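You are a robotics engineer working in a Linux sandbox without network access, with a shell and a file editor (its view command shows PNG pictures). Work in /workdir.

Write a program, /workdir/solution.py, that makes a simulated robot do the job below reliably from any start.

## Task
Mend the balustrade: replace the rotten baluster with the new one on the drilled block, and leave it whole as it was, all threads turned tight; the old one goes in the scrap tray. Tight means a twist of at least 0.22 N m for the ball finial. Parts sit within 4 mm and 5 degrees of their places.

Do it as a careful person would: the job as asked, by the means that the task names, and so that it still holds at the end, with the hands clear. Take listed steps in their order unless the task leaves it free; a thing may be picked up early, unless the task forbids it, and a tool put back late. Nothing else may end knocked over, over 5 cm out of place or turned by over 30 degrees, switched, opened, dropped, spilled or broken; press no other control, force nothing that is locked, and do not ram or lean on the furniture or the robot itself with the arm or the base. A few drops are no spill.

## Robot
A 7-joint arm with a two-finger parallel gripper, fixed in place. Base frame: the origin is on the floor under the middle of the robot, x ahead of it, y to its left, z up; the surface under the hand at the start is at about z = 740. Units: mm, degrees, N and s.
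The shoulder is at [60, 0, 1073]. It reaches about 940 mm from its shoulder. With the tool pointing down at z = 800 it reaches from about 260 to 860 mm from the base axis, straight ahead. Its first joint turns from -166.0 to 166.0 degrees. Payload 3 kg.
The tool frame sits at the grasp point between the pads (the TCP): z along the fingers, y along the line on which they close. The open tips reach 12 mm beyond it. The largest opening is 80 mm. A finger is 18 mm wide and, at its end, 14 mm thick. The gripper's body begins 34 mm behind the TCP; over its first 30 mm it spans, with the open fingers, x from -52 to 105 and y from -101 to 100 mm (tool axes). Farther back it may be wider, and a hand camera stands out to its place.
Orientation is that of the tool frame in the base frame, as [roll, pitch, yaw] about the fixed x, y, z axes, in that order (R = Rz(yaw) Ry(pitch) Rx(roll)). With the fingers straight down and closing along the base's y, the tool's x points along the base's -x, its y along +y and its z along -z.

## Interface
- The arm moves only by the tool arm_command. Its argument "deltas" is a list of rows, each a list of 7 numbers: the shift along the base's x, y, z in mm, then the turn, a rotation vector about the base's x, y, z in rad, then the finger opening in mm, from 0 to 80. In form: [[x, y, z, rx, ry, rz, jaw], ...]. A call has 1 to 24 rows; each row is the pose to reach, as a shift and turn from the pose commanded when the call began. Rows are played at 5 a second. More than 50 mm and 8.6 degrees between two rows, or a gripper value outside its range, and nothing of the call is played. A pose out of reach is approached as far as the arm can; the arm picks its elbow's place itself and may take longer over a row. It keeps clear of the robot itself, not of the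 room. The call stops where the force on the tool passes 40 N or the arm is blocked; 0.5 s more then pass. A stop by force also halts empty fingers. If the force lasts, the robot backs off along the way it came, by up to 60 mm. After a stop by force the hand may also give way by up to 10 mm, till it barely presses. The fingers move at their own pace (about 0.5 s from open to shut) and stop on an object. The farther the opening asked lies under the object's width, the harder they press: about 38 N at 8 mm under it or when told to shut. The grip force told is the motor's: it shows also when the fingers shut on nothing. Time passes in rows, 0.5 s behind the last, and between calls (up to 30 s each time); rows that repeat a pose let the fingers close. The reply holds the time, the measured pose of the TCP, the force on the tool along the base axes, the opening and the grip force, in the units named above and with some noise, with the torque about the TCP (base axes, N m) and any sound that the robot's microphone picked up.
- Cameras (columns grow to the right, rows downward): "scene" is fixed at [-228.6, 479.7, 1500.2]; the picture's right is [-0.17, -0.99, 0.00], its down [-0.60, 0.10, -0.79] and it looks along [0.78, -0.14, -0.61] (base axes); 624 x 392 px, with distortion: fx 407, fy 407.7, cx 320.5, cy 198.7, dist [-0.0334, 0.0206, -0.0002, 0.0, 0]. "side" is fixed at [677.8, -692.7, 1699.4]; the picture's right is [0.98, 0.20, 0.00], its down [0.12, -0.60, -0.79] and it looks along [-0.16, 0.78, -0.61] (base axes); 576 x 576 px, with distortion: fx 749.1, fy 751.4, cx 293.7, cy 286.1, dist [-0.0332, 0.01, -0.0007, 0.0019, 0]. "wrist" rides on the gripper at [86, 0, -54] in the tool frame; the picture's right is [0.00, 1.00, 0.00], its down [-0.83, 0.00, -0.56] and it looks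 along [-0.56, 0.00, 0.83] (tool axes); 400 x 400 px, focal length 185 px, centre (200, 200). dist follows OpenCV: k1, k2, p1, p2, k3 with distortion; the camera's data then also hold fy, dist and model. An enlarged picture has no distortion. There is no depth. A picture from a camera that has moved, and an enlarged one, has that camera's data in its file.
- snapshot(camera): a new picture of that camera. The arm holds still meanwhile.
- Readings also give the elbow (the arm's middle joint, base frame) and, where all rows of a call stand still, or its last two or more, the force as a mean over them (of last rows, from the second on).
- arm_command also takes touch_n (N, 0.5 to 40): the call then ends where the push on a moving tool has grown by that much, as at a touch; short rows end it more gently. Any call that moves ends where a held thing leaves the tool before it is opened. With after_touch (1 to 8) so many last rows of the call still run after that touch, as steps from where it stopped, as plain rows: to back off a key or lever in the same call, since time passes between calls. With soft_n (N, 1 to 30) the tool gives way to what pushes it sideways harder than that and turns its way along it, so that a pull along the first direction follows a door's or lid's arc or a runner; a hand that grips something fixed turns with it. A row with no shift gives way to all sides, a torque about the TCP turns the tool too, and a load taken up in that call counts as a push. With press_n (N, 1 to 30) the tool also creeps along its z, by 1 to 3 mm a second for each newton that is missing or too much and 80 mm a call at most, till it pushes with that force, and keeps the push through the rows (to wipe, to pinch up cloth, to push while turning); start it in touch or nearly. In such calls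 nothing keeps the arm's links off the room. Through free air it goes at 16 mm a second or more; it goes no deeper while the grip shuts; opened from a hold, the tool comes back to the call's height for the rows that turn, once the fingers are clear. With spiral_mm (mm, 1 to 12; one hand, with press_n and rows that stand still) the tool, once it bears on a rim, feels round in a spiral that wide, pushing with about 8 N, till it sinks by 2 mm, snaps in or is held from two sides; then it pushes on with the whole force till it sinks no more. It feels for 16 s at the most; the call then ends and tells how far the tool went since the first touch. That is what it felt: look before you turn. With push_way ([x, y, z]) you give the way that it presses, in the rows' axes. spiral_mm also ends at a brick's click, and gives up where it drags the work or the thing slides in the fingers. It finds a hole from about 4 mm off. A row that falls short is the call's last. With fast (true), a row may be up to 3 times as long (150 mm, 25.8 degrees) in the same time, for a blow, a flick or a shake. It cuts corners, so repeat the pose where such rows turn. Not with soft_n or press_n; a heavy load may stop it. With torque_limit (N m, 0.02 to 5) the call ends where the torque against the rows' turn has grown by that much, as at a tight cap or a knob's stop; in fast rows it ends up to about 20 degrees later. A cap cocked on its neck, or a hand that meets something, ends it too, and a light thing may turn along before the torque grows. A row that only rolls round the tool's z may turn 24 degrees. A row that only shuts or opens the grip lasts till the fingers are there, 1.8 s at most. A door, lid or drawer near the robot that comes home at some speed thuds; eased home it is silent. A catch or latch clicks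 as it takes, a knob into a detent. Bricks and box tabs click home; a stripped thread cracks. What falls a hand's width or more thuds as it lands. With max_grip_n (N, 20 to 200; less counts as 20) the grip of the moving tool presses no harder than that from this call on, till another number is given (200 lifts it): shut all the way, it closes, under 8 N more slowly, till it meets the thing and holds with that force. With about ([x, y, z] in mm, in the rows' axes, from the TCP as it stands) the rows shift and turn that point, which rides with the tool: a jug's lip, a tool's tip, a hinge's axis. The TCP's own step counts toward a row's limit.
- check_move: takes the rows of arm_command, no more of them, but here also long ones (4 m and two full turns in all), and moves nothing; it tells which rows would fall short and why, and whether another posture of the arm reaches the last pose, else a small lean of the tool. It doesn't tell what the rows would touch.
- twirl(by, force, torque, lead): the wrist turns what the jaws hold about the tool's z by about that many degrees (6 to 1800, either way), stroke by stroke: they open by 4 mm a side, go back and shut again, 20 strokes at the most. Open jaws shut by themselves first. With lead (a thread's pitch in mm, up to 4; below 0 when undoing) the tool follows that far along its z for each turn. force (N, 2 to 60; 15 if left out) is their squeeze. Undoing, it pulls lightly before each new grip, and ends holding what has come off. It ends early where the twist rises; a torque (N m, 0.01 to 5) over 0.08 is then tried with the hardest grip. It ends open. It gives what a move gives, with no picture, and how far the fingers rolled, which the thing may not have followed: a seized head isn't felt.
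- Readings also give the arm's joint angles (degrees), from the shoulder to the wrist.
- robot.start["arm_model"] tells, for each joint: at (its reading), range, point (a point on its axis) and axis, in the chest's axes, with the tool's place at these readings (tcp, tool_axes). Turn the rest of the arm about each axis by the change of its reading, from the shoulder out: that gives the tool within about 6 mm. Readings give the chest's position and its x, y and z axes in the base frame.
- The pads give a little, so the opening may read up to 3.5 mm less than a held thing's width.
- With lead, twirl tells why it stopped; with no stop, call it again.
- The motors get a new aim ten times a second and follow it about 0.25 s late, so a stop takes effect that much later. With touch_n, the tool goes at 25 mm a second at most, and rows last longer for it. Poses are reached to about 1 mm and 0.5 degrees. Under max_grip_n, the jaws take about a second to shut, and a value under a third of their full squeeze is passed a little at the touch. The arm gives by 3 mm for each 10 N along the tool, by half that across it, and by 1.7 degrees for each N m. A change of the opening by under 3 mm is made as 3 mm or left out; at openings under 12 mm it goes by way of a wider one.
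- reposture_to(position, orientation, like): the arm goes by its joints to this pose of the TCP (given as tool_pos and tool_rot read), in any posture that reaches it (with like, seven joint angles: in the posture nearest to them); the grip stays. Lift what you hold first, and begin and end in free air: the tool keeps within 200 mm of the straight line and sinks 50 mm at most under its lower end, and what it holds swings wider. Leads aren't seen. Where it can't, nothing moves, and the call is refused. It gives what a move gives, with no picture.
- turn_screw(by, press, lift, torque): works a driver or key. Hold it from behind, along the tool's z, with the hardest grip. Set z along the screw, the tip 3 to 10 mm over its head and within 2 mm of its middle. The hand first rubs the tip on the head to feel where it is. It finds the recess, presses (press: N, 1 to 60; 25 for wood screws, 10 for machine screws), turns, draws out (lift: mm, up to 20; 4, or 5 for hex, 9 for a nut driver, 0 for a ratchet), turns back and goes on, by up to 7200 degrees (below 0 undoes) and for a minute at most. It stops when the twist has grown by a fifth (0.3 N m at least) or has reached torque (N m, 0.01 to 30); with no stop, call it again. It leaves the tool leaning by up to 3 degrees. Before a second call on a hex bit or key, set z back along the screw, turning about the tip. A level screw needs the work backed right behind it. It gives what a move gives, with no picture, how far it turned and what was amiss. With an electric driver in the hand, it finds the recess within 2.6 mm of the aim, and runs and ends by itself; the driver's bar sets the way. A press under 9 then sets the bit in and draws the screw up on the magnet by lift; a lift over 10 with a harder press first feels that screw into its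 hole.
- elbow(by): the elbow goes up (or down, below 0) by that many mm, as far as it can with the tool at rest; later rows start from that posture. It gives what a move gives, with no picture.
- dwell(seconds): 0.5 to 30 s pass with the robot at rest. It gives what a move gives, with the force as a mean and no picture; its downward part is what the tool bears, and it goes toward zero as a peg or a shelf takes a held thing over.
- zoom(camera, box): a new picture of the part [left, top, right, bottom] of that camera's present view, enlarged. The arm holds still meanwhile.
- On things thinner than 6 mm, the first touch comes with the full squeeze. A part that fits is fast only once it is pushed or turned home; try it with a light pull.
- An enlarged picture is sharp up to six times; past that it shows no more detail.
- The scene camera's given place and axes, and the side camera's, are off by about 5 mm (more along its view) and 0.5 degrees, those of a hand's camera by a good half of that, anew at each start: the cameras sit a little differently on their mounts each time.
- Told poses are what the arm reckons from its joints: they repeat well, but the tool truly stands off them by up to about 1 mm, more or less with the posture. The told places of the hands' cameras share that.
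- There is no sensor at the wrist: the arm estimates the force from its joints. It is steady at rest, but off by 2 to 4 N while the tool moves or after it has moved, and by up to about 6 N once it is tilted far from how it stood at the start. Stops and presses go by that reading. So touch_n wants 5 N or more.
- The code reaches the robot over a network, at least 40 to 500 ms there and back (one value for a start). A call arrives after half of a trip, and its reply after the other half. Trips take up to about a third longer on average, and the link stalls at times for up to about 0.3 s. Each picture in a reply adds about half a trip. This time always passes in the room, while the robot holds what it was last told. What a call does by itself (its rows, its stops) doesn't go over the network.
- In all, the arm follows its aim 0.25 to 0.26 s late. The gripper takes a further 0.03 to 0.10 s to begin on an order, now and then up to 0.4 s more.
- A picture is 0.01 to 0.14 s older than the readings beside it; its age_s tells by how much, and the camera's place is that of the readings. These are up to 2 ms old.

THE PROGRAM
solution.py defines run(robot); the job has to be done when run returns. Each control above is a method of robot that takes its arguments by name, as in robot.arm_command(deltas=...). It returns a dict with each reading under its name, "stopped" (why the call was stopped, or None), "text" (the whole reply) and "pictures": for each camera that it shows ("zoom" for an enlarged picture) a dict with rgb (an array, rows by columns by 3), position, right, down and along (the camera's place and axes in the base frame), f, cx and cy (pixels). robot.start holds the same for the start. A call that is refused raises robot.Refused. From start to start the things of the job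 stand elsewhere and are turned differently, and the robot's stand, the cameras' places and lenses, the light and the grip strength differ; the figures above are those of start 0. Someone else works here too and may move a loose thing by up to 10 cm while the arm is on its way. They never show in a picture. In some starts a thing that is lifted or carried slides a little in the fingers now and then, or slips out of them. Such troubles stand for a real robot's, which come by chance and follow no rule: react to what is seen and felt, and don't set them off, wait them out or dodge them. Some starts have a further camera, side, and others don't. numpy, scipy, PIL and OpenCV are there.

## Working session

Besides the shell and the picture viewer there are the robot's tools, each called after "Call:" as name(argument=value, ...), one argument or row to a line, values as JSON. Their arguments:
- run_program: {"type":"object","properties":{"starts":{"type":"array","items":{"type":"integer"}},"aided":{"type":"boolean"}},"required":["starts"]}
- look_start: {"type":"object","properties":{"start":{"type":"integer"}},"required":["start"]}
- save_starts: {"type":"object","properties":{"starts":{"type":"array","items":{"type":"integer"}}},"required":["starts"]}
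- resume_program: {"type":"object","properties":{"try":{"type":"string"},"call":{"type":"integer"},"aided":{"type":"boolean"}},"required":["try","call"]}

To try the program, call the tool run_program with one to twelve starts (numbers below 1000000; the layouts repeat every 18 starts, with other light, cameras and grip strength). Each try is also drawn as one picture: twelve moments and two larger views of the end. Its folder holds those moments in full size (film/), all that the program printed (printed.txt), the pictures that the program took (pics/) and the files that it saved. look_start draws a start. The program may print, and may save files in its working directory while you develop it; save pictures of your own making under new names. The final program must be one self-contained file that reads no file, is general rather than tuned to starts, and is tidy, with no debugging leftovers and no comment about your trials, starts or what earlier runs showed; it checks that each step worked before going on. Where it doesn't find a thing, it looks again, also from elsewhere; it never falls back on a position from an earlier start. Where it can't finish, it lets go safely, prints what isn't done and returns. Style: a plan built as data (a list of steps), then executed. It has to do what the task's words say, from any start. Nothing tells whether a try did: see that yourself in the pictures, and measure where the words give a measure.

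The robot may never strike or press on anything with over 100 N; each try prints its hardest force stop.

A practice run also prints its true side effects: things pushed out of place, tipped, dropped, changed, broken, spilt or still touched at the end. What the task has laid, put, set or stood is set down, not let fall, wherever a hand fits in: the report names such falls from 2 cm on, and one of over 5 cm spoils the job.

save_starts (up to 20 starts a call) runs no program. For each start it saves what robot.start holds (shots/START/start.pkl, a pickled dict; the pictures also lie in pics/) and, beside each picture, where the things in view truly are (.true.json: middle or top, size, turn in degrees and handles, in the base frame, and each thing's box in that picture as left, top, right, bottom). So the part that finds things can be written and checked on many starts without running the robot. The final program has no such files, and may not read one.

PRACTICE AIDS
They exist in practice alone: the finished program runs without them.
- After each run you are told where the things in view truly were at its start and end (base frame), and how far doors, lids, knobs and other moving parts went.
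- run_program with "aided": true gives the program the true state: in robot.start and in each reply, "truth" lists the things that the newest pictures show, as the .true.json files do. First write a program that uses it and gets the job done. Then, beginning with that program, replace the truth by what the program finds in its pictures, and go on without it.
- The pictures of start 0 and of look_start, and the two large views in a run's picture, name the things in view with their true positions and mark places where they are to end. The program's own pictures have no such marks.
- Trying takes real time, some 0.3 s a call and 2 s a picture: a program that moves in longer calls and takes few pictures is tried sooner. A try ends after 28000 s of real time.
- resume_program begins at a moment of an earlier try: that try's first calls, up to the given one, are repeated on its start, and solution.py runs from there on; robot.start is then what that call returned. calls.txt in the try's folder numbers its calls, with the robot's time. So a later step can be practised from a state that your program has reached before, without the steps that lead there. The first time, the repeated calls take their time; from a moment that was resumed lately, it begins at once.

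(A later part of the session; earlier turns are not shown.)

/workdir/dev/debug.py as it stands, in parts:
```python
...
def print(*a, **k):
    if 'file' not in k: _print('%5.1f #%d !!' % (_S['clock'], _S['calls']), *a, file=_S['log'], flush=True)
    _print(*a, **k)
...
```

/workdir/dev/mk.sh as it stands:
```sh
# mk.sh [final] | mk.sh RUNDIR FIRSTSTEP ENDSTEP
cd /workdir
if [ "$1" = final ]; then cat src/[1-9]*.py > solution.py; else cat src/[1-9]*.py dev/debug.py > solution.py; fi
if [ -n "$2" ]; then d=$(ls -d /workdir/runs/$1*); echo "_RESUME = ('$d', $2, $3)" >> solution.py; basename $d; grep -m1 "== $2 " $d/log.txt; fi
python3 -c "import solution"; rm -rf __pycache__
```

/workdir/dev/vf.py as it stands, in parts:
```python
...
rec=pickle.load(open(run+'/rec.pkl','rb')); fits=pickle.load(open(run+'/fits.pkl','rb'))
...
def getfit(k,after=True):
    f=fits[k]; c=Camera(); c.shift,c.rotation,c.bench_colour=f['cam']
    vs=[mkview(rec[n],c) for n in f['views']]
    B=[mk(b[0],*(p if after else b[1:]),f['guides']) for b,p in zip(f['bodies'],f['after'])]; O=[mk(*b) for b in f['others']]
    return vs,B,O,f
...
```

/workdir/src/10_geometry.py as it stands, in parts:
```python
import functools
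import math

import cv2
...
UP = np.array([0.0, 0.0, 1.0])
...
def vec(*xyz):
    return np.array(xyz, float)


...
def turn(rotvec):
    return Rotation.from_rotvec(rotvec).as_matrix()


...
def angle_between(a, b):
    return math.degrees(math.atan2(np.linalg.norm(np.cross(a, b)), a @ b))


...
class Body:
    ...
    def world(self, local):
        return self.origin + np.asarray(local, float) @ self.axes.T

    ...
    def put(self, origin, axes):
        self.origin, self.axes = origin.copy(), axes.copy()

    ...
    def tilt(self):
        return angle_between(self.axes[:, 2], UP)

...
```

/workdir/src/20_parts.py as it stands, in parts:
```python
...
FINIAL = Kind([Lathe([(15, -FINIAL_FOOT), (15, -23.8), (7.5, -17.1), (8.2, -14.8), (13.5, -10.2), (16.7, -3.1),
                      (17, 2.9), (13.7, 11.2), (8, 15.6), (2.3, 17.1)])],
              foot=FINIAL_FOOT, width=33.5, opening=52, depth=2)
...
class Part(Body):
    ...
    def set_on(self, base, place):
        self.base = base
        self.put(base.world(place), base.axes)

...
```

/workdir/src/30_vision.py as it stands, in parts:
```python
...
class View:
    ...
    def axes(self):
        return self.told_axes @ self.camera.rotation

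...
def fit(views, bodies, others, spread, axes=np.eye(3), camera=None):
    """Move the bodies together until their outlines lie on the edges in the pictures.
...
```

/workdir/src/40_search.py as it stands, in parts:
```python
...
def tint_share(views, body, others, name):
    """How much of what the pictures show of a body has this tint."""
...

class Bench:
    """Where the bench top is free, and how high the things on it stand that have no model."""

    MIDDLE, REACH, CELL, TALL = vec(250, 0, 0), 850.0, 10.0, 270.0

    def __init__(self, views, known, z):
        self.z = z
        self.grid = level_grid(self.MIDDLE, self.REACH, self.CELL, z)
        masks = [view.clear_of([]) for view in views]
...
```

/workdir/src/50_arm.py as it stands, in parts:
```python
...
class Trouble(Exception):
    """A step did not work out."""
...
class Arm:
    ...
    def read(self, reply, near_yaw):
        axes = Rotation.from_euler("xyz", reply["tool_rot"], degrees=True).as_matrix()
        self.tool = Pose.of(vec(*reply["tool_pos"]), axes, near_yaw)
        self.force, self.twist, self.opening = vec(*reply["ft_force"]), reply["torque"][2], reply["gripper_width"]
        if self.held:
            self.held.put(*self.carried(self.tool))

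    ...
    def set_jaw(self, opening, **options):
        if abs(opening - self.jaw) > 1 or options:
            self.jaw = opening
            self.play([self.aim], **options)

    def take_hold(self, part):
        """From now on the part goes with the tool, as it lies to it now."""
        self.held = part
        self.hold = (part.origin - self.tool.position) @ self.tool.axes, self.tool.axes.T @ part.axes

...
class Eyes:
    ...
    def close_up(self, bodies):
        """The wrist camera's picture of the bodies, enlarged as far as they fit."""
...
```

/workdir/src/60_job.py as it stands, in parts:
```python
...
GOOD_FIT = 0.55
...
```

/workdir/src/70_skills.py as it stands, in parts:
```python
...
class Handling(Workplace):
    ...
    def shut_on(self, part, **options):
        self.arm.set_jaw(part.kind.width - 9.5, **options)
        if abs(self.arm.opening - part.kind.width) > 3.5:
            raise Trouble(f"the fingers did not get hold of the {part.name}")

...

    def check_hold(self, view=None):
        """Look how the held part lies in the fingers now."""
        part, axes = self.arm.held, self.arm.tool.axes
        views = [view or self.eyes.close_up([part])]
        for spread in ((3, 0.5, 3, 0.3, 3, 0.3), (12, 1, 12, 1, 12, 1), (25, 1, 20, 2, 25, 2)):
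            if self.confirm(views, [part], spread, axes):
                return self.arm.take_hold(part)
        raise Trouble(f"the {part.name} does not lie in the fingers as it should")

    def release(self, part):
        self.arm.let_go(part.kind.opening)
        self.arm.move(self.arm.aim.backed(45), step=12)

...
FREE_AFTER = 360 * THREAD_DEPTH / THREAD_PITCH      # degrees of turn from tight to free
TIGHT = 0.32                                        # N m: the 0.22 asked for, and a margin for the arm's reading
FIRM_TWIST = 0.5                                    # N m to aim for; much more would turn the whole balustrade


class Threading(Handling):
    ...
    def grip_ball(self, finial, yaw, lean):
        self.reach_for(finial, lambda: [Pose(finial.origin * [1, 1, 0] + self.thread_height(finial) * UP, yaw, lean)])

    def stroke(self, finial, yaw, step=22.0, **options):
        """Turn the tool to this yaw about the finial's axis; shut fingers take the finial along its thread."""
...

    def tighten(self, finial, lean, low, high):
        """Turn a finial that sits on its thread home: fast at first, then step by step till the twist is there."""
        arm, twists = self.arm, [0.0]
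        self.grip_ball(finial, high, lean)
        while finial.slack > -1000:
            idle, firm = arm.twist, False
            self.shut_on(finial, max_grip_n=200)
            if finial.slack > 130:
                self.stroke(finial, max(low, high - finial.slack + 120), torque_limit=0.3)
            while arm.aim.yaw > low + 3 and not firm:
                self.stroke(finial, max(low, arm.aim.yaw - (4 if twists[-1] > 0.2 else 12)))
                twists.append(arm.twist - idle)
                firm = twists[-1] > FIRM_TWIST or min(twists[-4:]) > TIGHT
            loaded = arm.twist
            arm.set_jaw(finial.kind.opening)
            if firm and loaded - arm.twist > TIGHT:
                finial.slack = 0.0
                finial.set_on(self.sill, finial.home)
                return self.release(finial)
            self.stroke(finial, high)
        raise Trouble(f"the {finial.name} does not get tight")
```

```bash
cd /workdir && grep -v search runs/021_start0/log.txt | tail -32 | cut -c1-200; echo; grep -v search runs/021_start3/log.txt | grep -A12 -B4 '!!' | cut -c1-220 | head -40
```

```text
122.6 #49    unscrew<take_off_finial<f 14  [766.4 226.4 977.9] F [ 0.2  1.4 -0.5] Tz -0.08 w 32.8  
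124.0 #50    unscrew<take_off_finial<f 1  [766.4 226.4 977.9] F [ 0.   1.5 -0.6] Tz -0.1 w 51.9  
127.8 #51    unscrew<take_off_finial<f 14  [766.8 226.5 978. ] F [0.3 0.8 0. ] Tz -0.14 w 51.9  
129.1 #52    shut_on<unscrew<take_off_finial 1 {'max_grip_n': 200} [766.5 226.2 977.9] F [-1.5  0.  -0.1] Tz -0.11 w 32.8  
132.9 #53    unscrew<take_off_finial<f 14  [766.5 226.5 978.4] F [ 0.3  0.7 -0.1] Tz -0.1 w 32.8  
134.3 #54    unscrew<take_off_finial<f 1  [766.6 226.4 978.4] F [ 0.3  0.8 -0.2] Tz -0.12 w 51.9  
138.1 #55    unscrew<take_off_finial<f 14  [766.4 226.  977.9] F [ 0.8 -0.3 -0.4] Tz -0.02 w 51.9  
139.4 #56    shut_on<unscrew<take_off_finial 1 {'max_grip_n': 200} [766.4 226.1 978.2] F [ 1.1 -0.2 -0.4] Tz -0.01 w 31.9  
143.3 #57    unscrew<take_off_finial<f 14  [766.7 226.4 978.4] F [0.2 0.5 0.1] Tz -0.19 w 31.9  
144.5 #58    move<comes_away<unscrew 1  [766.5 226.  981.4] F [ 0.5 -0.2  0. ] Tz -0.1 w 31.9  
145.6 #59    move<comes_away<unscrew 1  [766.4 226.4 978.3] F [0.2 0.  0.6] Tz -0.26 w 31.9  
147.7 #60    pull<lift<unscrew 5 {'touch_n': 9} [767.  226.1 994.3] F [ 0.3  0.8 -0.3] Tz -0.2 w 31.9  
155.9 #61    travel<set_down<take_off_finial 24  [ 783.6   -6.3 1053.5] F [ 0.7  1.3 -0.7] Tz -0.19 w 31.6  
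160.4 #62    travel<set_down<take_off_finial 18  [780.3 -69.7 824.2] F [-0.1  0.2 -0.2] Tz -0.16 w 31.6  
160.4 #63 fit30 confirm<check_hold v13 first finial 1 0.58 [775.4 -68.6 828.4] yaw -91.9 tilt 17.4 d [-4.9  1.1  4.5] true [780.0, -70.0, 805.0] -180.0 3
162.7 #64    move<set_down<take_off_finial 3  [783.5 -70.4 813.7] F [0.7 1.2 0.7] Tz -0.1 w 31.6  
165.3 #65    set_down<take_off_finial<f 10 {'touch_n': 6} [783.9 -70.8 783.7] F [ 1.  -0.5  0.3] Tz -0.16 w 31.6 stopped in row 6: the force on the tool changed by as much as was asked; the commanded 
166.7 #66    set_down<take_off_finial<f 6 {'touch_n': 6} [783.9 -70.8 783.7] F [ 0.9 -0.4  0.5] Tz -0.09 w 31.6 stopped in row 2: the force on the tool changed by as much as was asked; the commanded p
168.2 #67    move<set_down<take_off_finial 3  [783.5 -70.9 833.5] F [ 1.3 -0.1 -0.7] Tz -0.1 w 31.6  
171.5 #68    travel<set_down<take_off_finial 4  [722.6 -32.6 818.7] F [ 2.3 -0.5 -0.7] Tz -0.13 w 31.6  
171.5 #69 fit31 confirm<check_hold v14 first finial 1 0.51 [713.2 -24.2 841.1] yaw -118.5 tilt 4.4 d [-6.6  6.1 16.9] true [718.0, -28.0, 800.0] 154.0 16
171.5 #69 fit32 confirm<check_hold v14 first finial 1 0.61 [704.7 -16.5 852.3] yaw -124.1 tilt 58.2 d [-15.1  13.8  28.1] true [718.0, -28.0, 800.0] 154.0 16
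174.5 #70    move<set_down<take_off_finial 8  [712.2 -24.7 796. ] F [ 2.   0.9 -0.8] Tz -0.11 w 31.6  
174.5 #70 !! unscrew the first finial: the arm was stopped (the pose was not reached)
177.5 #71    travel<set_down<recover 4  [709.6 -24.  796.2] F [2.6 1.4 0.5] Tz -0.07 w 31.6  
177.5 #71 !! unscrew the first finial: the arm was stopped (the pose was not reached)
180.2 #72    travel<set_down<recover 4  [706.8 -23.8 796.2] F [1.8 1.3 0.8] Tz -0.1 w 31.6  
180.2 #72 !! unscrew the first finial: the arm was stopped (the pose was not reached)
182.8 #73    travel<set_down<recover 3  [704.  -22.3 795.5] F [1.6 1.7 0.9] Tz 0.08 w 31.6  
182.8 #73 !! let go: the arm was stopped (the pose was not reached)
187.5 #74    travel<look_from_above<stand_clear 16  [ 495.8  -15.9 1190. ] F [ 0.9  1.6 -0.7] Tz -0.23 w 31.6  
187.5 #74 !! Not done: unscrew the first finial; unscrew the second finial; lift the handrail off; lift the drilled rail off; find the rotten baluster; lay the rotten baluster in the tray; put the new

489.2 #221    move<reach_for<take 1  [199.9 648.2 755. ] F [1.4 1.4 0.3] Tz -0.09 w 74.6  
490.5 #222    shut_on<take<put_in 1 {'max_grip_n': 200} [200.  648.1 755. ] F [0.8 1.4 0.3] Tz 0.0 w 50.2  
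492.4 #223    pull<lift<take 5 {'touch_n': 9} [199.9 648.3 768.7] F [-0.2  1.3 -3.7] Tz -0.14 w 50.2  
494.0 #224    travel<sight_guides<seat 16  [199.6 648.3 879.1] F [-0.5  1.4  0.4] Tz -0.11 w 40.6 stopped in row 3: the held thing left the tool; the commanded pose is now the measured one 
494.0 #224 !! put the handrail back: the handrail slipped out
495.3 #225    recover<attempt<<genexpr> 1  [199.7 648.1 878.9] F [-0.5  1.   0.8] Tz -0.08 w 58.4  
496.9 #226    move<recover<attempt 4  [200.3 647.9 924.2] F [-0.5  1.4 -0.8] Tz -0.11 w 58.4  
500.5 #227    travel<look_from_above<find_fallen 13  [ 116.5  583.4 1160.9] F [-0.6 -0.8  0.8] Tz -0.02 w 58.4  
504.3 #229    travel<look_from_above<find_fallen 12  [ 264.1  565.3 1160.2] F [-1.3  1.2 -1.4] Tz -0.12 w 58.4  
504.3 #230 fit66 confirm<find_fallen v48 sill 6 0.73 [464.3 551.2 739.8] yaw 148.3 tilt 0.1 d [-0.3 -0.3  0.1] true [465.0, 551.0, 846.0] -32.0 0
504.3 #230 fit67 find_fallen<recover v48 handrail 1 0.47 [467.1 555.2 930.1] yaw 149.0 tilt 1.5 d [ 2.8  3.8 -0.7] true [205.0, 646.0, 751.0] -131.0 0
504.3 #230 fit76 find_fallen<recover v48 handrail 1 0.89 [203.7 646.3 750.7] yaw 48.6 tilt 1.7 d [-0.2  0.1 -0. ] true [205.0, 646.0, 751.0] -131.0 0
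504.3 #230 fit85 find_fallen<recover v48 handrail 1 0.45 [205.5 644.7 756.9] yaw 53.2 tilt 92.5 d [-1.4  3.1 -7.9] true [205.0, 646.0, 751.0] -131.0 0
504.3 #230 == 10 put the handrail back
509.9 #231    travel<reach_for<take 15  [236.8 684.1 905.2] F [ 0.3  1.7 -1.3] Tz -0.17 w 74.6  
509.9 #232 fit86 confirm<locate v49 handrail 1 0.62 [203.8 646.  750.5] yaw 48.6 tilt 1.7 d [ 0.1 -0.3 -0.2] true [205.0, 646.0, 751.0] -131.0 0
515.1 #233    travel<reach_for<take 19  [204.3 644.8 796.4] F [-1.  -0.8  0.8] Tz -0.06 w 74.6  
--
865.7 #417 fit116 inspect<f v72 second finial 1 0.78 [347.6 624.2 971.7] yaw 148.0 tilt 0.1 d [ 0.1 -0.5  0.5] true [348.0, 624.0, 965.0] 131.0 0
865.7 #417 fit117 inspect<f v72 new baluster 1 0.67 [439.9 567.8 842.1] yaw 148.0 tilt 0.1 d [0.8 0.5 0.6] true [440.0, 567.0, 841.0] -51.0 0
865.7 #417 == 14 stand clear
869.7 #418    travel<look_from_above<stand_clear 9  [ 339.   336.1 1191.4] F [-0.6 -0.8  0.8] Tz 0.0 w 52.1  
869.7 #418 !! The balustrade is mended.
```

View /workdir/runs/021_start3/film.png

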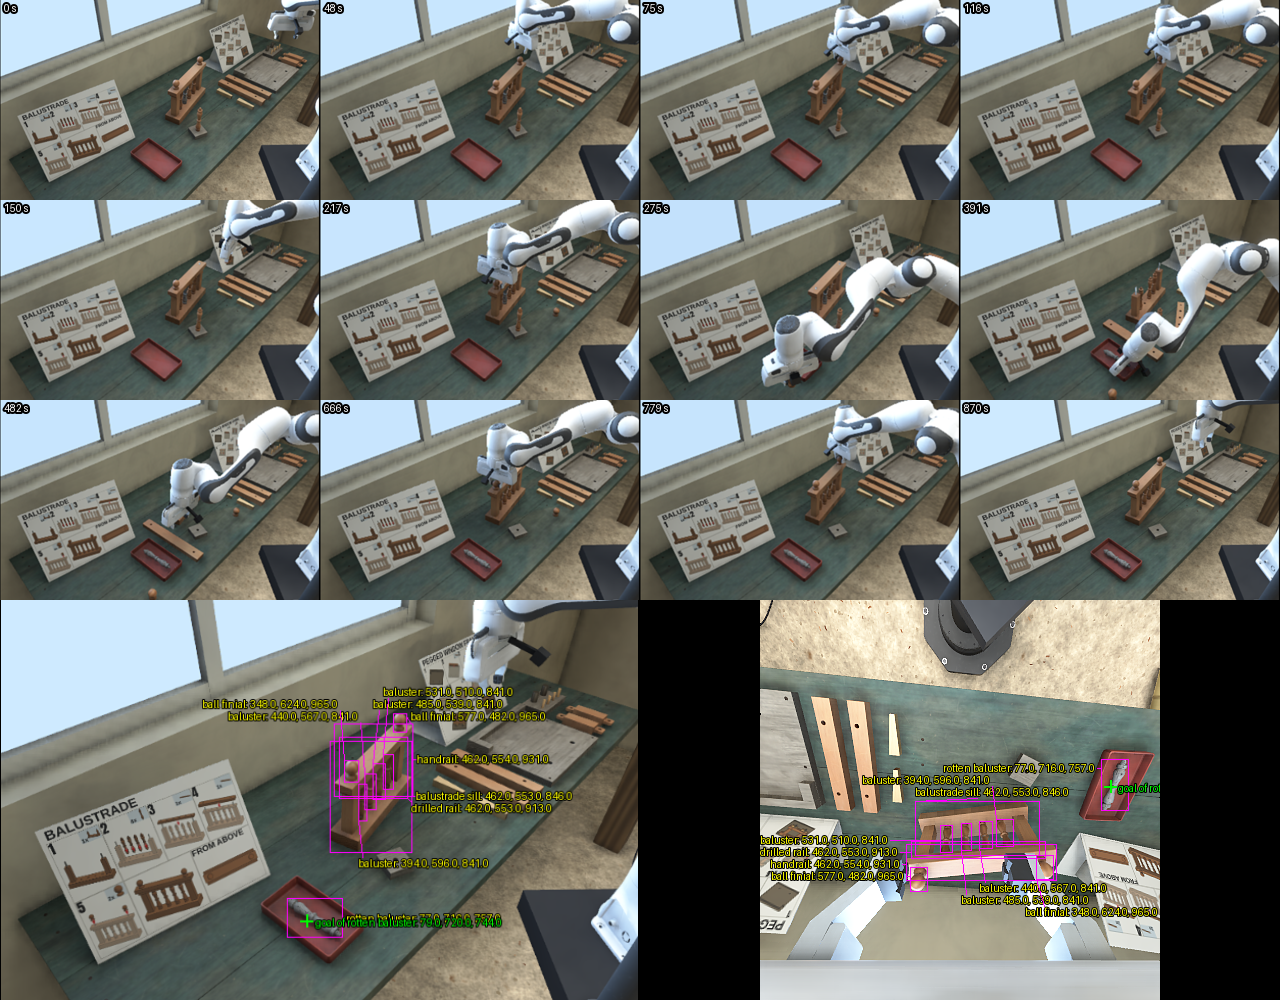

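```bash
cd /workdir && cat dev/vf.py dev/refit.py; python3 dev/vf.py 021_start0 420 3 fit30 v13 fit31; grep -v search runs/021_start3/log.txt | sed -n '/== 11/,$p' | grep tighten | awk '{print $2,$(NF-2),$NF}' | tr '\n' ';' | cut -c1-2500
```

```text
"""vf.py run size cols fitnumbers/vN... : overlays of fits"""
exec(open('/workdir/dev/util.py').read())
run=sys.argv[1]; run=run if '/' in run else glob.glob(f'/workdir/runs/{run}*')[0]
rec=pickle.load(open(run+'/rec.pkl','rb')); fits=pickle.load(open(run+'/fits.pkl','rb'))
def mk(n,o,a,g=None):
    K=dict(sill=SILL,tray=TRAY,block=BLOCK,baluster=BALUSTER,rail=DRILLED_RAIL,handrail=HANDRAIL,finial=FINIAL)
    if n=='guides': return Body(n,[{**STUDS,**SOCKETS}[x] for x in g],o,a)
    p=Part(n,K[n.split()[-1]]); p.put(o,a); return p
def getfit(k,after=True):
    f=fits[k]; c=Camera(); c.shift,c.rotation,c.bench_colour=f['cam']
    vs=[mkview(rec[n],c) for n in f['views']]
    B=[mk(b[0],*(p if after else b[1:]),f['guides']) for b,p in zip(f['bodies'],f['after'])]; O=[mk(*b) for b in f['others']]
    return vs,B,O,f
if sys.argv[0].endswith('vf.py'):
    sz=int(sys.argv[2]); ims=[]
    for a in sys.argv[4:]:
        if a[0]=='v': im=cv2.resize(rec[int(a[1:])]['pic']['rgb'][...,::-1],(sz,sz),interpolation=cv2.INTER_CUBIC)
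        else:
            vs,B,O,f=getfit(int(a)); im=draw(vs[-1],B,O,k=sz/400); a+=' %s %.2f'%(B[0].name,f['share'])
        cv2.putText(im,a,(3,14),0,.5,(0,255,255),1); ims.append(im)
    sheet(ims,int(sys.argv[3]))
"""refit.py run [filter] : redo logged fits with the present code, print those that differ"""
import sys; flt=sys.argv[2] if len(sys.argv)>2 else ''; show=len(sys.argv)>3; sys.argv=['x',sys.argv[1]]
exec(open('/workdir/dev/vf.py').read())
n=0
for k,f in enumerate(fits):
    if 'search' in f['who'] or 'find_balustrade' in f['who'] or flt not in ' '.join(f['who'])+' '+f['bodies'][0][0]: continue
    vs,B,O,f=getfit(k,after=False); s=fit(vs,B,O,f['spread'],*f['axes']); b=B[0]; n+=1
    d=np.linalg.norm(b.origin-f['after'][0][0])
    ts=[t for t in rec[f['views'][-1]]['truth'] or [] if t.get('centre') and b.name.split()[-1] in t['name']]
    t=min(ts,key=lambda t:np.linalg.norm(vec(*t['centre'])-b.origin)) if ts else {}
    if show or d>0.4 or abs(s-f['share'])>0.05: print(k,f['who'][1],b.name,'%.2f->%.2f'%(f['share'],s),f['after'][0][0],'->',b.origin,'yaw %.1f tilt %.1f'%(b.yaw(),b.tilt()),t.get('centre'),t.get('tilt'))
print(n,'fits')
#278 0.0 52.1;#281 -0.02 32.7;#282 -0.13 32.3;#283 -0.14 51.5;#284 -0.06 51.5;#285 -0.02 32.3;#286 -0.08 32.3;#287 -0.09 52.1;#288 -0.04 52.1;#289 -0.01 32.0;#290 -0.1 32.0;#291 -0.09 51.8;#292 -0.12 51.8;#293 -0.09 32.3;#294 -0.02 32.3;#295 -0.04 51.5;#296 -0.05 51.5;#297 -0.03 32.7;#298 -0.05 32.7;#299 0.0 51.5;#300 0.02 51.5;#301 -0.02 32.0;#302 -0.05 32.0;#303 -0.01 52.1;#304 -0.04 52.1;#305 -0.02 32.3;#306 -0.17 32.3;#307 -0.11 32.3;#308 -0.21 32.3;#309 -0.06 32.3;#310 -0.13 32.3;#311 -0.1 32.3;#312 -0.14 32.3;#313 -0.2 32.3;#314 -0.06 32.3;#315 -0.03 32.3;#316 0.15 32.3;#317 0.18 32.3;#318 0.2 32.3;#319 0.05 32.3;#320 0.2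 32.0;#321 0.33 32.3;#322 0.34 32.3;#323 0.35 32.3;#324 0.25 32.7;#325 0.18 32.7;#326 0.07 32.3;#327 0.29 32.0;#328 0.41 32.3;#329 0.31 32.7;#330 0.12 32.7;#331 0.01 32.3;#332 0.35 32.3;#333 0.23 32.7;#334 0.24 32.7;#335 0.11 32.7;#336 0.27 32.0;#337 0.56 32.3;#338 -0.13 52.1;#339 -0.12 52.1;#367 0.02 51.8;#370 0.01 32.7;#371 0.04 32.7;#372 0.01 51.8;#373 0.02 51.8;#374 0.01 32.3;#375 -0.1 32.3;#376 -0.07 52.1;#377 -0.01 52.1;#378 -0.01 32.0;#379 -0.06 32.0;#380 -0.02 52.1;#381 -0.23 52.1;#382 -0.16 32.7;#383 -0.09 32.7;#384 -0.05 51.8;#385 -0.12 51.8;#386 -0.07 32.3;#387 -0.04 32.3;#388 -0.04 52.5;#389 -0.09 52.5;#390 -0.04 32.0;#391 -0.15 32.0;#392 -0.13 52.1;#393 0.01 52.1;#394 0.02 32.7;#395 -0.06 32.7;#396 -0.2 32.7;#397 -0.15 32.7;#398 -0.19 32.7;#399 -0.14 32.7;#400 -0.07 32.7;#401 -0.01 32.7;#402 -0.02 32.7;#403 -0.01 32.7;#404 -0.05 32.7;#405 0.16 32.7;#406 0.22 32.7;#407 0.17 32.3;#408 0.5 32.0;#409 0.53 32.0;#410 -0.04 52.1;#411 -0.05 52.1;Traceback (most recent call last):
  File "/workdir/dev/vf.py", line 19, in <module>
    vs,B,O,f=getfit(int(a)); im=draw(vs[-1],B,O,k=sz/400); a+=' %s %.2f'%(B[0].name,f['share'])
                    ~~~^^^
ValueError: invalid literal for int() with base 10: 'fit30'
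```

View /workdir/dev/m.png

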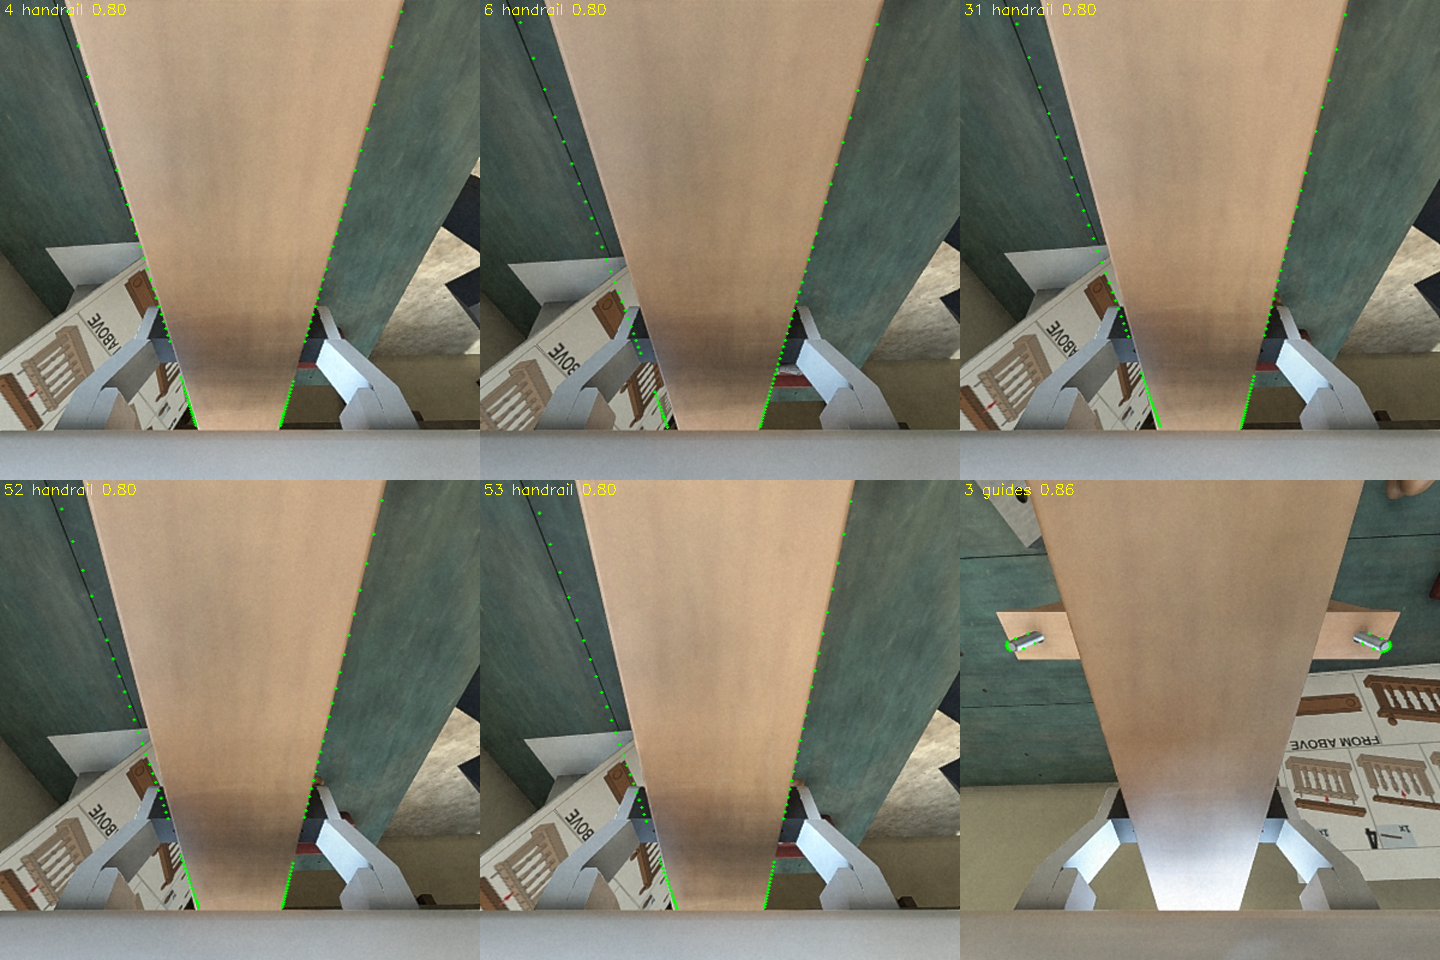

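```bash
cd /workdir && python3 dev/vf.py 021_start0 330 4 v12 v13 30 v14
```

```text
(no output)
```

View /workdir/dev/m.png

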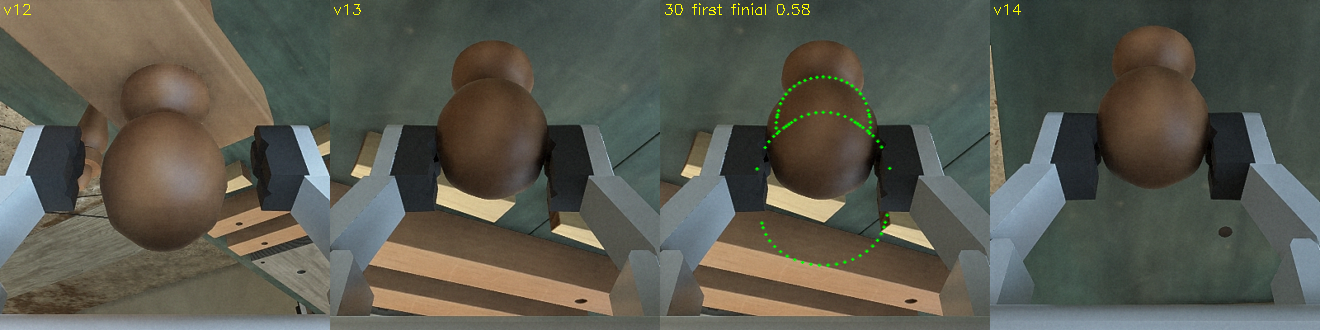

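```bash
cd /workdir && python3 - <<'E'
s=open('src/70_skills.py').read()
i=s.index('    def check_hold(self'); j=s.index('    def release(self')
s=s[:i]+'''    def check_hold(self):
        """Look how the held part lies in the fingers now: it may have slid down or swung."""
        part = self.arm.held
        if fit_held(self.eyes.close_up([part]), part, self.things, self.arm.tool.axes) < GOOD_FIT:
            self.arm.read_back()
            raise Trouble(f"the {part.name} does not lie in the fingers as it should")
        self.arm.take_hold(part)

'''+s[j:]
s=s.replace("            self.arm.read_back()\n","")
i=s.index('    def tighten(self')
s=s[:i]+'''    def tighten(self, finial, lean, low, high):
        """Turn a finial that sits on its thread home: fast at first, then step by step till the twist is there."""
        arm, idle, twists = self.arm, [], [0.0] * 6
        self.grip_ball(finial, high, lean)
        while finial.slack > -1000:
            idle, firm = idle[-3:] + [arm.twist], False
            self.shut_on(finial, max_grip_n=200)
            if finial.slack > 130:
                self.stroke(finial, max(low, high - finial.slack + 120), torque_limit=0.3)
            while arm.aim.yaw > low + 3 and not firm:
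                self.stroke(finial, max(low, arm.aim.yaw - (4 if max(twists[-2:]) > 0.2 else 12)))
                twists.append(arm.twist - np.mean(idle))
                firm = np.mean(twists[-2:]) > FIRM_TWIST or np.mean(twists[-6:]) > TIGHT + 0.1
            arm.set_jaw(finial.kind.opening)
            if firm and np.mean(twists[-3:]) - (arm.twist - np.mean(idle)) > TIGHT:
                finial.slack = 0.0
                finial.set_on(self.sill, finial.home)
                return self.release(finial)
            idle.append(arm.twist)
            self.stroke(finial, high)
        raise Trouble(f"the {finial.name} does not get tight")
'''
s=s.replace('''TIGHT = 0.32                                        # N m: the 0.22 asked for, and a margin for the arm's reading
FIRM_TWIST = 0.5                                    # N m to aim for; much more would turn the whole balustrade
''','''TIGHT = 0.22                                        # N m
FIRM_TWIST = 0.48                                   # N m to aim for; much more would turn the whole balustrade
''')
open('src/70_skills.py','w').write(s)
s=open('src/40_search.py').read()
s=s.replace('''class Bench:''','''def fit_held(view, part, others, tool_axes):
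    """Fit a part that may have slid down between the fingers or swung about their line. Returns the share seen."""
    (origin, axes), found = part.pose(), []
    for swung, slid in itertools.product((0, -14, 14, -28, 28), (0, 6, 12, 18)):
        if slid == 0 and found and max(entry[1] for entry in found) > 0.72:
            break
        part.put(origin - slid * UP, turn(math.radians(swung) * tool_axes[:, 1]) @ axes)
        seen = fit([view], [part], others, (3, 0.5, 3, 0.3, 5, 0.3), tool_axes)
        change = np.linalg.norm(part.origin - origin) + 0.5 * angle_between(part.axes[:, 2], axes[:, 2])
        found.append((seen + 0.5 * tint_share([view], part, [], part.tint) - 0.004 * change, seen, part.pose()))
    _, seen, pose = max(found, key=lambda entry: entry[0])
    part.put(*pose)
    return seen


class Bench:''')
open('src/40_search.py','w').write(s)
s=open('src/10_geometry.py').read()
open('src/10_geometry.py','w').write(s.replace('import functools\n','import functools\nimport itertools\n'))
E
cat dev/util.py | head -20
cat > dev/x_held.py <<'E'
import sys,time; runs=sys.argv[1:]
for r in runs:
  sys.argv=['x',r]
  exec(open('/workdir/dev/vf.py').read())
  done=set()
  for k,f in enumerate(fits):
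    if 'check_hold' not in f['who'] or f['views'][-1] in done: continue
    done.add(f['views'][-1])
    vs,B,O,f=getfit(k,after=False); b=B[0]; R=rec[f['views'][-1]]
    if 'rotten' in b.name: b.tint='grey'
    o=b.origin.copy(); t0=time.time(); s=fit_held(vs[-1],b,O,R['R']); dt=time.time()-t0
    ts=[t for t in R['truth'] or [] if t.get('centre') and b.name.split()[-1] in t['name']]
    t=min(ts,key=lambda t:np.linalg.norm(vec(*t['centre'])-b.origin)) if ts else {}
    c=b.world((0,0,-5.7 if b.kind is FINIAL else 0))
    print(r[:3],r[9:],k,b.name[:14],'%.2f>%.2f'%(f['share'],s),'moved',b.origin-o,'err',c-t['centre'] if t else '','tilt %.1f'%b.tilt(),t.get('tilt'),'%.1fs'%dt)
E
sh dev/mk.sh; python3 dev/x_held.py 021_start0 021_start3 015_start13 015_start5 020_start0 019_start0 2>&1 | cut -c1-130
```

```text
import glob,pickle,sys,json
src=''.join(open(f).read() for f in sorted(glob.glob('/workdir/src/[1-9]*.py')))
exec(compile(src,'solution','exec'))
np.set_printoptions(precision=2,suppress=True,linewidth=200)
def mkview(d,cam): return View(d['pic'],cam,[hand_in_view(d['p'],d['R'],d['w'])] if d['camera']=='wrist' else [])
def load(f,mount):
    d=pickle.load(open(f,'rb')); v=mkview(d,mount); v.d=d; return v
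def draw(v,bodies,others=[],k=2,crop=None):
    im=cv2.resize(v.rgb[...,::-1],None,fx=k,fy=k,interpolation=cv2.INTER_CUBIC)
    rows=v.outline(bodies,[o for o in others if o not in bodies]); px=(v.project(rows[:,:3])[0]+.5)*k-.5
    for p,w in zip(px,rows[:,6]): cv2.circle(im,(int(p[0]*16),int(p[1]*16)),16,(0,255,0) if w==1 else (255,0,255),-1,cv2.LINE_AA,4)
    return im
def sheet(ims,cols,out='/workdir/dev/m.png'):
    h=max(i.shape[0] for i in ims); w=max(i.shape[1] for i in ims)
    rows=(len(ims)+cols-1)//cols; M=np.zeros((rows*h,cols*w,3),np.uint8)
    for i,im in enumerate(ims): M[i//cols*h:i//cols*h+im.shape[0],i%cols*w:i%cols*w+im.shape[1]]=im
    cv2.imwrite(out,M)
def assembly(x,y,yaw):
    s=Body('sill',SILL,(x,y,740),yawed(yaw)); A=s.axes
    return [s,Body('dr',DRILLED_RAIL,s.world((0,0,173)),A),Body('hr',HANDRAIL,s.world((0,0,191)),A)]+[Body('b',BALUSTER,s.world((x,0,101)),A) for x in SOCKET_X]+[Body('f',FINIAL,s.world((x,0,202+FINIAL_FOOT)),A) for x in STUD_X]
021 0 30 first finial 0.58>0.97 moved [ -0.39  -0.45 -13.25] err [ 0.22 -0.22 -0.04] tilt 3.3 3 0.1s
021 0 31 first finial 0.51>0.97 moved [ -0.28   0.41 -18.18] err [ 0.36 -0.83  0.5 ] tilt 16.2 16 0.1s
021 3 29 first finial 0.95>0.95 moved [-0.91 -0.72 -0.53] err [-0.59 -0.42  0.45] tilt 0.4 0 0.1s
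021 3 33 second finial 0.94>0.94 moved [-0.55  0.6   0.55] err [-0.38  1.01  1.04] tilt 0.5 1 0.1s
021 3 37 handrail 0.80>0.80 moved [-0.11  1.01  2.32] err [0.01 1.84 1.6 ] tilt 2.4 0 0.1s
021 3 41 drilled rail 0.97>0.97 moved [ 0.1  -0.27  0.41] err [-0.25  0.34  0.41] tilt 0.1 0 0.2s
021 3 47 rotten baluste 0.95>0.96 moved [ 0.51 -0.15  0.25] err [-0.36 -0.19 -0.43] tilt 7.7 8 0.1s
021 3 50 rotten baluste 0.96>0.96 moved [-0.01  0.68  0.18] err [ 0.02  0.39 -0.6 ] tilt 40.1 40 0.2s
021 3 56 new baluster 0.96>0.96 moved [ 0.18 -0.26 -1.73] err [-0.22 -0.67 -0.98] tilt 0.4 0 0.1s
021 3 57 new baluster 0.91>0.94 moved [-0.23 -0.3  -0.21] err [ 0.34 -0.59 -0.84] tilt 0.2 0 0.1s
021 3 62 drilled rail 0.97>0.97 moved [ 0.15 -0.04 -0.37] err [ 0.08  0.18 -0.48] tilt 0.3 0 0.2s
021 3 63 drilled rail 0.97>0.97 moved [-0.19 -0.11  0.63] err [-0.49  0.65  0.36] tilt 0.3 1 0.2s
021 3 90 handrail 0.80>0.80 moved [-0.24 -0.4  -0.64] err [-0.35 -0.75 -0.12] tilt 0.3 0 0.1s
021 3 91 handrail 0.80>0.80 moved [-0.27 -0.42  0.32] err [ 0.07 -0.86  0.4 ] tilt 0.2 0 0.1s
021 3 96 second finial 0.92>0.92 moved [-1.    0.06  0.16] err [-0.69  0.65  0.06] tilt 0.6 1 0.1s
021 3 104 first finial 0.96>0.95 moved [-0.12 -0.38  0.08] err [-0.13  0.45  0.64] tilt 0.3 1 0.1s
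015 13 29 first finial 0.97>0.97 moved [-0.38  2.   -0.66] err [-1.2   2.45  1.09] tilt 0.3 0 0.1s
015 13 33 second finial 0.90>0.90 moved [-0.36  1.13  0.18] err [-2.37  2.01  0.63] tilt 0.6 1 0.1s
015 13 37 handrail 0.80>0.80 moved [0.09 1.4  0.14] err [-0.67  0.91  1.23] tilt 0.1 0 0.1s
015 13 41 drilled rail 0.96>0.96 moved [ 0.35  0.2  -0.02] err [-1.08  2.06  0.56] tilt 0.3 0 0.2s
015 13 47 rotten baluste 0.93>0.96 moved [-0.83  0.32  0.11] err [-0.08  1.16 -0.02] tilt 7.8 8 0.2s
015 13 49 rotten baluste 0.93>0.93 moved [0.14 2.23 0.48] err [-2.22  0.82  0.61] tilt 29.8 30 0.2s
015 13 55 new baluster 0.91>0.91 moved [-0.59  0.94  0.11] err [-0.51  2.26  0.88] tilt 0.4 0 0.2s
015 13 56 new baluster 0.95>0.95 moved [-1.15 -0.2  -0.37] err [-0.54  1.61  1.33] tilt 0.5 0 0.2s
015 13 57 new baluster 0.95>0.95 moved [-0.17  0.21 -0.05] err [-0.67  1.83  0.93] tilt 0.6 1 0.2s
015 5 31 first finial 0.97>0.97 moved [-0.    0.92  0.31] err [0.33 1.12 0.16] tilt 1.8 1 0.1s
015 5 35 second finial 0.96>0.96 moved [0.05 0.15 0.09] err [ 0.49 -0.3   0.07] tilt 0.2 0 0.1s
015 5 39 handrail 0.80>0.80 moved [ 0.03  0.57 -0.56] err [-0.82  0.68 -0.19] tilt 0.2 0 0.1s
015 5 43 drilled rail 0.97>0.97 moved [ 0.23  0.27 -0.06] err [ 0.97  0.22 -0.6 ] tilt 0.2 1 0.2s
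015 5 49 rotten baluste 0.95>0.94 moved [1.   0.27 0.37] err [ 1.3   1.09 -0.65] tilt 7.7 8 0.2s
015 5 51 rotten baluste 0.95>0.95 moved [0.85 0.37 0.  ] err [ 0.51 -0.09 -1.53] tilt 29.3 29 0.2s
020 0 4 handrail 0.80>0.80 moved [-0.43 -0.46  0.67] err [-0.16 -0.69 -0.84] tilt 0.2 0 0.1s
020 0 5 handrail 0.80>0.80 moved [ 0.19  0.18 -0.58] err [-0.51 -0.97 -0.84] tilt 0.3 0 0.1s
020 0 10 second finial 0.92>0.94 moved [-0.7  -2.13 -0.52] err [ 0.23 -0.59  0.15] tilt 0.1 0 0.1s
020 0 46 first finial 0.81>0.81 moved [ 0.13  0.06 -0.66] err [-0.78 -0.07  0.88] tilt 2.0 3 0.1s
020 0 78 first finial 0.97>0.97 moved [ 2.08 -1.93 -0.09] err [ 0.47 -0.46 -0.27] tilt 0.4 1 0.1s
020 0 111 first finial 0.91>0.93 moved [ 1.06 -0.52 -0.19] err [ 0.42 -0.28  0.51] tilt 0.9 1 0.1s
019 0 4 handrail 0.80>0.80 moved [-0.06 -0.25  0.49] err [ 0.23 -0.54 -0.43] tilt 0.2 0 0.1s
019 0 5 handrail 0.80>0.80 moved [-0.21 -0.27 -0.29] err [ 0.51 -1.04 -0.86] tilt 0.2 0 0.1s
019 0 6 handrail 0.80>0.80 moved [-0.2  -0.21 -1.19] err [ 0.6  -0.98 -0.46] tilt 0.1 0 0.1s
019 0 9 handrail 0.80>0.80 moved [-2.04 -1.71 -4.46] err [ 0.14 -0.65 -0.19] tilt 0.0 0 0.1s
019 0 10 handrail 0.80>0.80 moved [0.15 0.18 0.12] err [-0.18 -0.9  -0.3 ] tilt 0.1 0 0.1s
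019 0 11 handrail 0.80>0.80 moved [ 0.06  0.05 -0.13] err [-0.3  -0.86 -0.4 ] tilt 0.2 0 0.1s
019 0 14 handrail 0.80>0.80 moved [-0.43 -0.73 -1.39] err [-0.12 -0.2  -0.71] tilt 1.9 2 0.1s
019 0 15 handrail 0.80>0.80 moved [-0.14 -0.16 -0.28] err [ 0.13 -0.46 -0.07] tilt 0.2 0 0.1s
019 0 18 handrail 0.80>0.80 moved [0.22 0.22 0.5 ] err [ 0.66 -0.96  0.05] tilt 0.6 1 0.1s
019 0 19 handrail 0.80>0.80 moved [ 0.01  0.02 -0.42] err [ 0.37 -0.53  0.13] tilt 0.2 0 0.1s
019 0 20 handrail 0.80>0.80 moved [-0.15 -0.11 -0.17] err [-0.3  -0.31 -0.17] tilt 0.1 0 0.1s
019 0 25 handrail 0.80>0.80 moved [-0.35 -0.41  0.54] err [ 0.07 -0.32 -0.48] tilt 0.2 0 0.1s
019 0 26 handrail 0.80>0.80 moved [-0.12 -0.1  -1.5 ] err [-0.5  -1.19 -0.23] tilt 0.3 0 0.1s
019 0 27 handrail 0.78>0.80 moved [-0.24 -0.23 -0.35] err [-0.13 -0.41 -0.34] tilt 0.2 0 0.1s
019 0 30 handrail 0.80>0.80 moved [-0.74 -1.12 -2.04] err [-0.2  -0.54  0.19] tilt 1.6 1 0.1s
019 0 31 handrail 0.80>0.80 moved [ 0.15  0.16 -0.18] err [ 0.21 -0.35 -0.34] tilt 2.8 3 0.1s
019 0 32 handrail 0.80>0.80 moved [-0.24 -0.26 -0.41] err [-0.19 -0.45 -0.41] tilt 0.2 0 0.1s
019 0 35 handrail 0.80>0.80 moved [-0.56 -0.58 -1.33] err [-0.45  0.04 -0.59] tilt 2.3 2 0.1s
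019 0 36 handrail 0.80>0.80 moved [ 0.13  0.11 -0.12] err [ 0.23 -0.19 -0.01] tilt 0.2 0 0.1s
019 0 39 handrail 0.80>0.80 moved [-0.21 -0.13 -0.01] err [-0.76  0.05  0.11] tilt 0.3 0 0.1s
019 0 40 handrail 0.80>0.80 moved [ 0.09  0.08 -0.31] err [-0.35 -0.19 -0.15] tilt 0.2 0 0.1s
019 0 41 handrail 0.80>0.80 moved [-0.34 -0.25 -0.99] err [-0.12 -0.26  0.06] tilt 1.2 1 0.1s
019 0 46 handrail 0.80>0.80 moved [-0.35 -0.35  0.32] err [-0.31 -1.17 -0.57] tilt 0.0 0 0.1s
019 0 47 handrail 0.80>0.80 moved [ 0.11  0.11 -0.22] err [-0.31 -0.76 -0.52] tilt 0.0 0 0.1s
019 0 48 handrail 0.80>0.80 moved [-0.02 -0.02  0.  ] err [-0.44 -0.38 -0.32] tilt 0.2 0 0.1s
019 0 51 handrail 0.80>0.80 moved [-0.99 -1.74 -1.93] err [ 0.33 -1.81  0.21] tilt 1.4 1 0.1s
019 0 52 handrail 0.80>0.80 moved [ 0.35  0.39 -0.51] err [ 0.35 -0.69 -0.9 ] tilt 2.9 3 0.1s
019 0 53 handrail 0.80>0.80 moved [ 0.13 -0.4  -1.64] err [ 0.16 -0.73 -1.08] tilt 4.5 5 0.1s
```

```bash
cd /workdir && python3 dev/vf.py 021_start3 600 2 37 90
```

```text
(no output)
```

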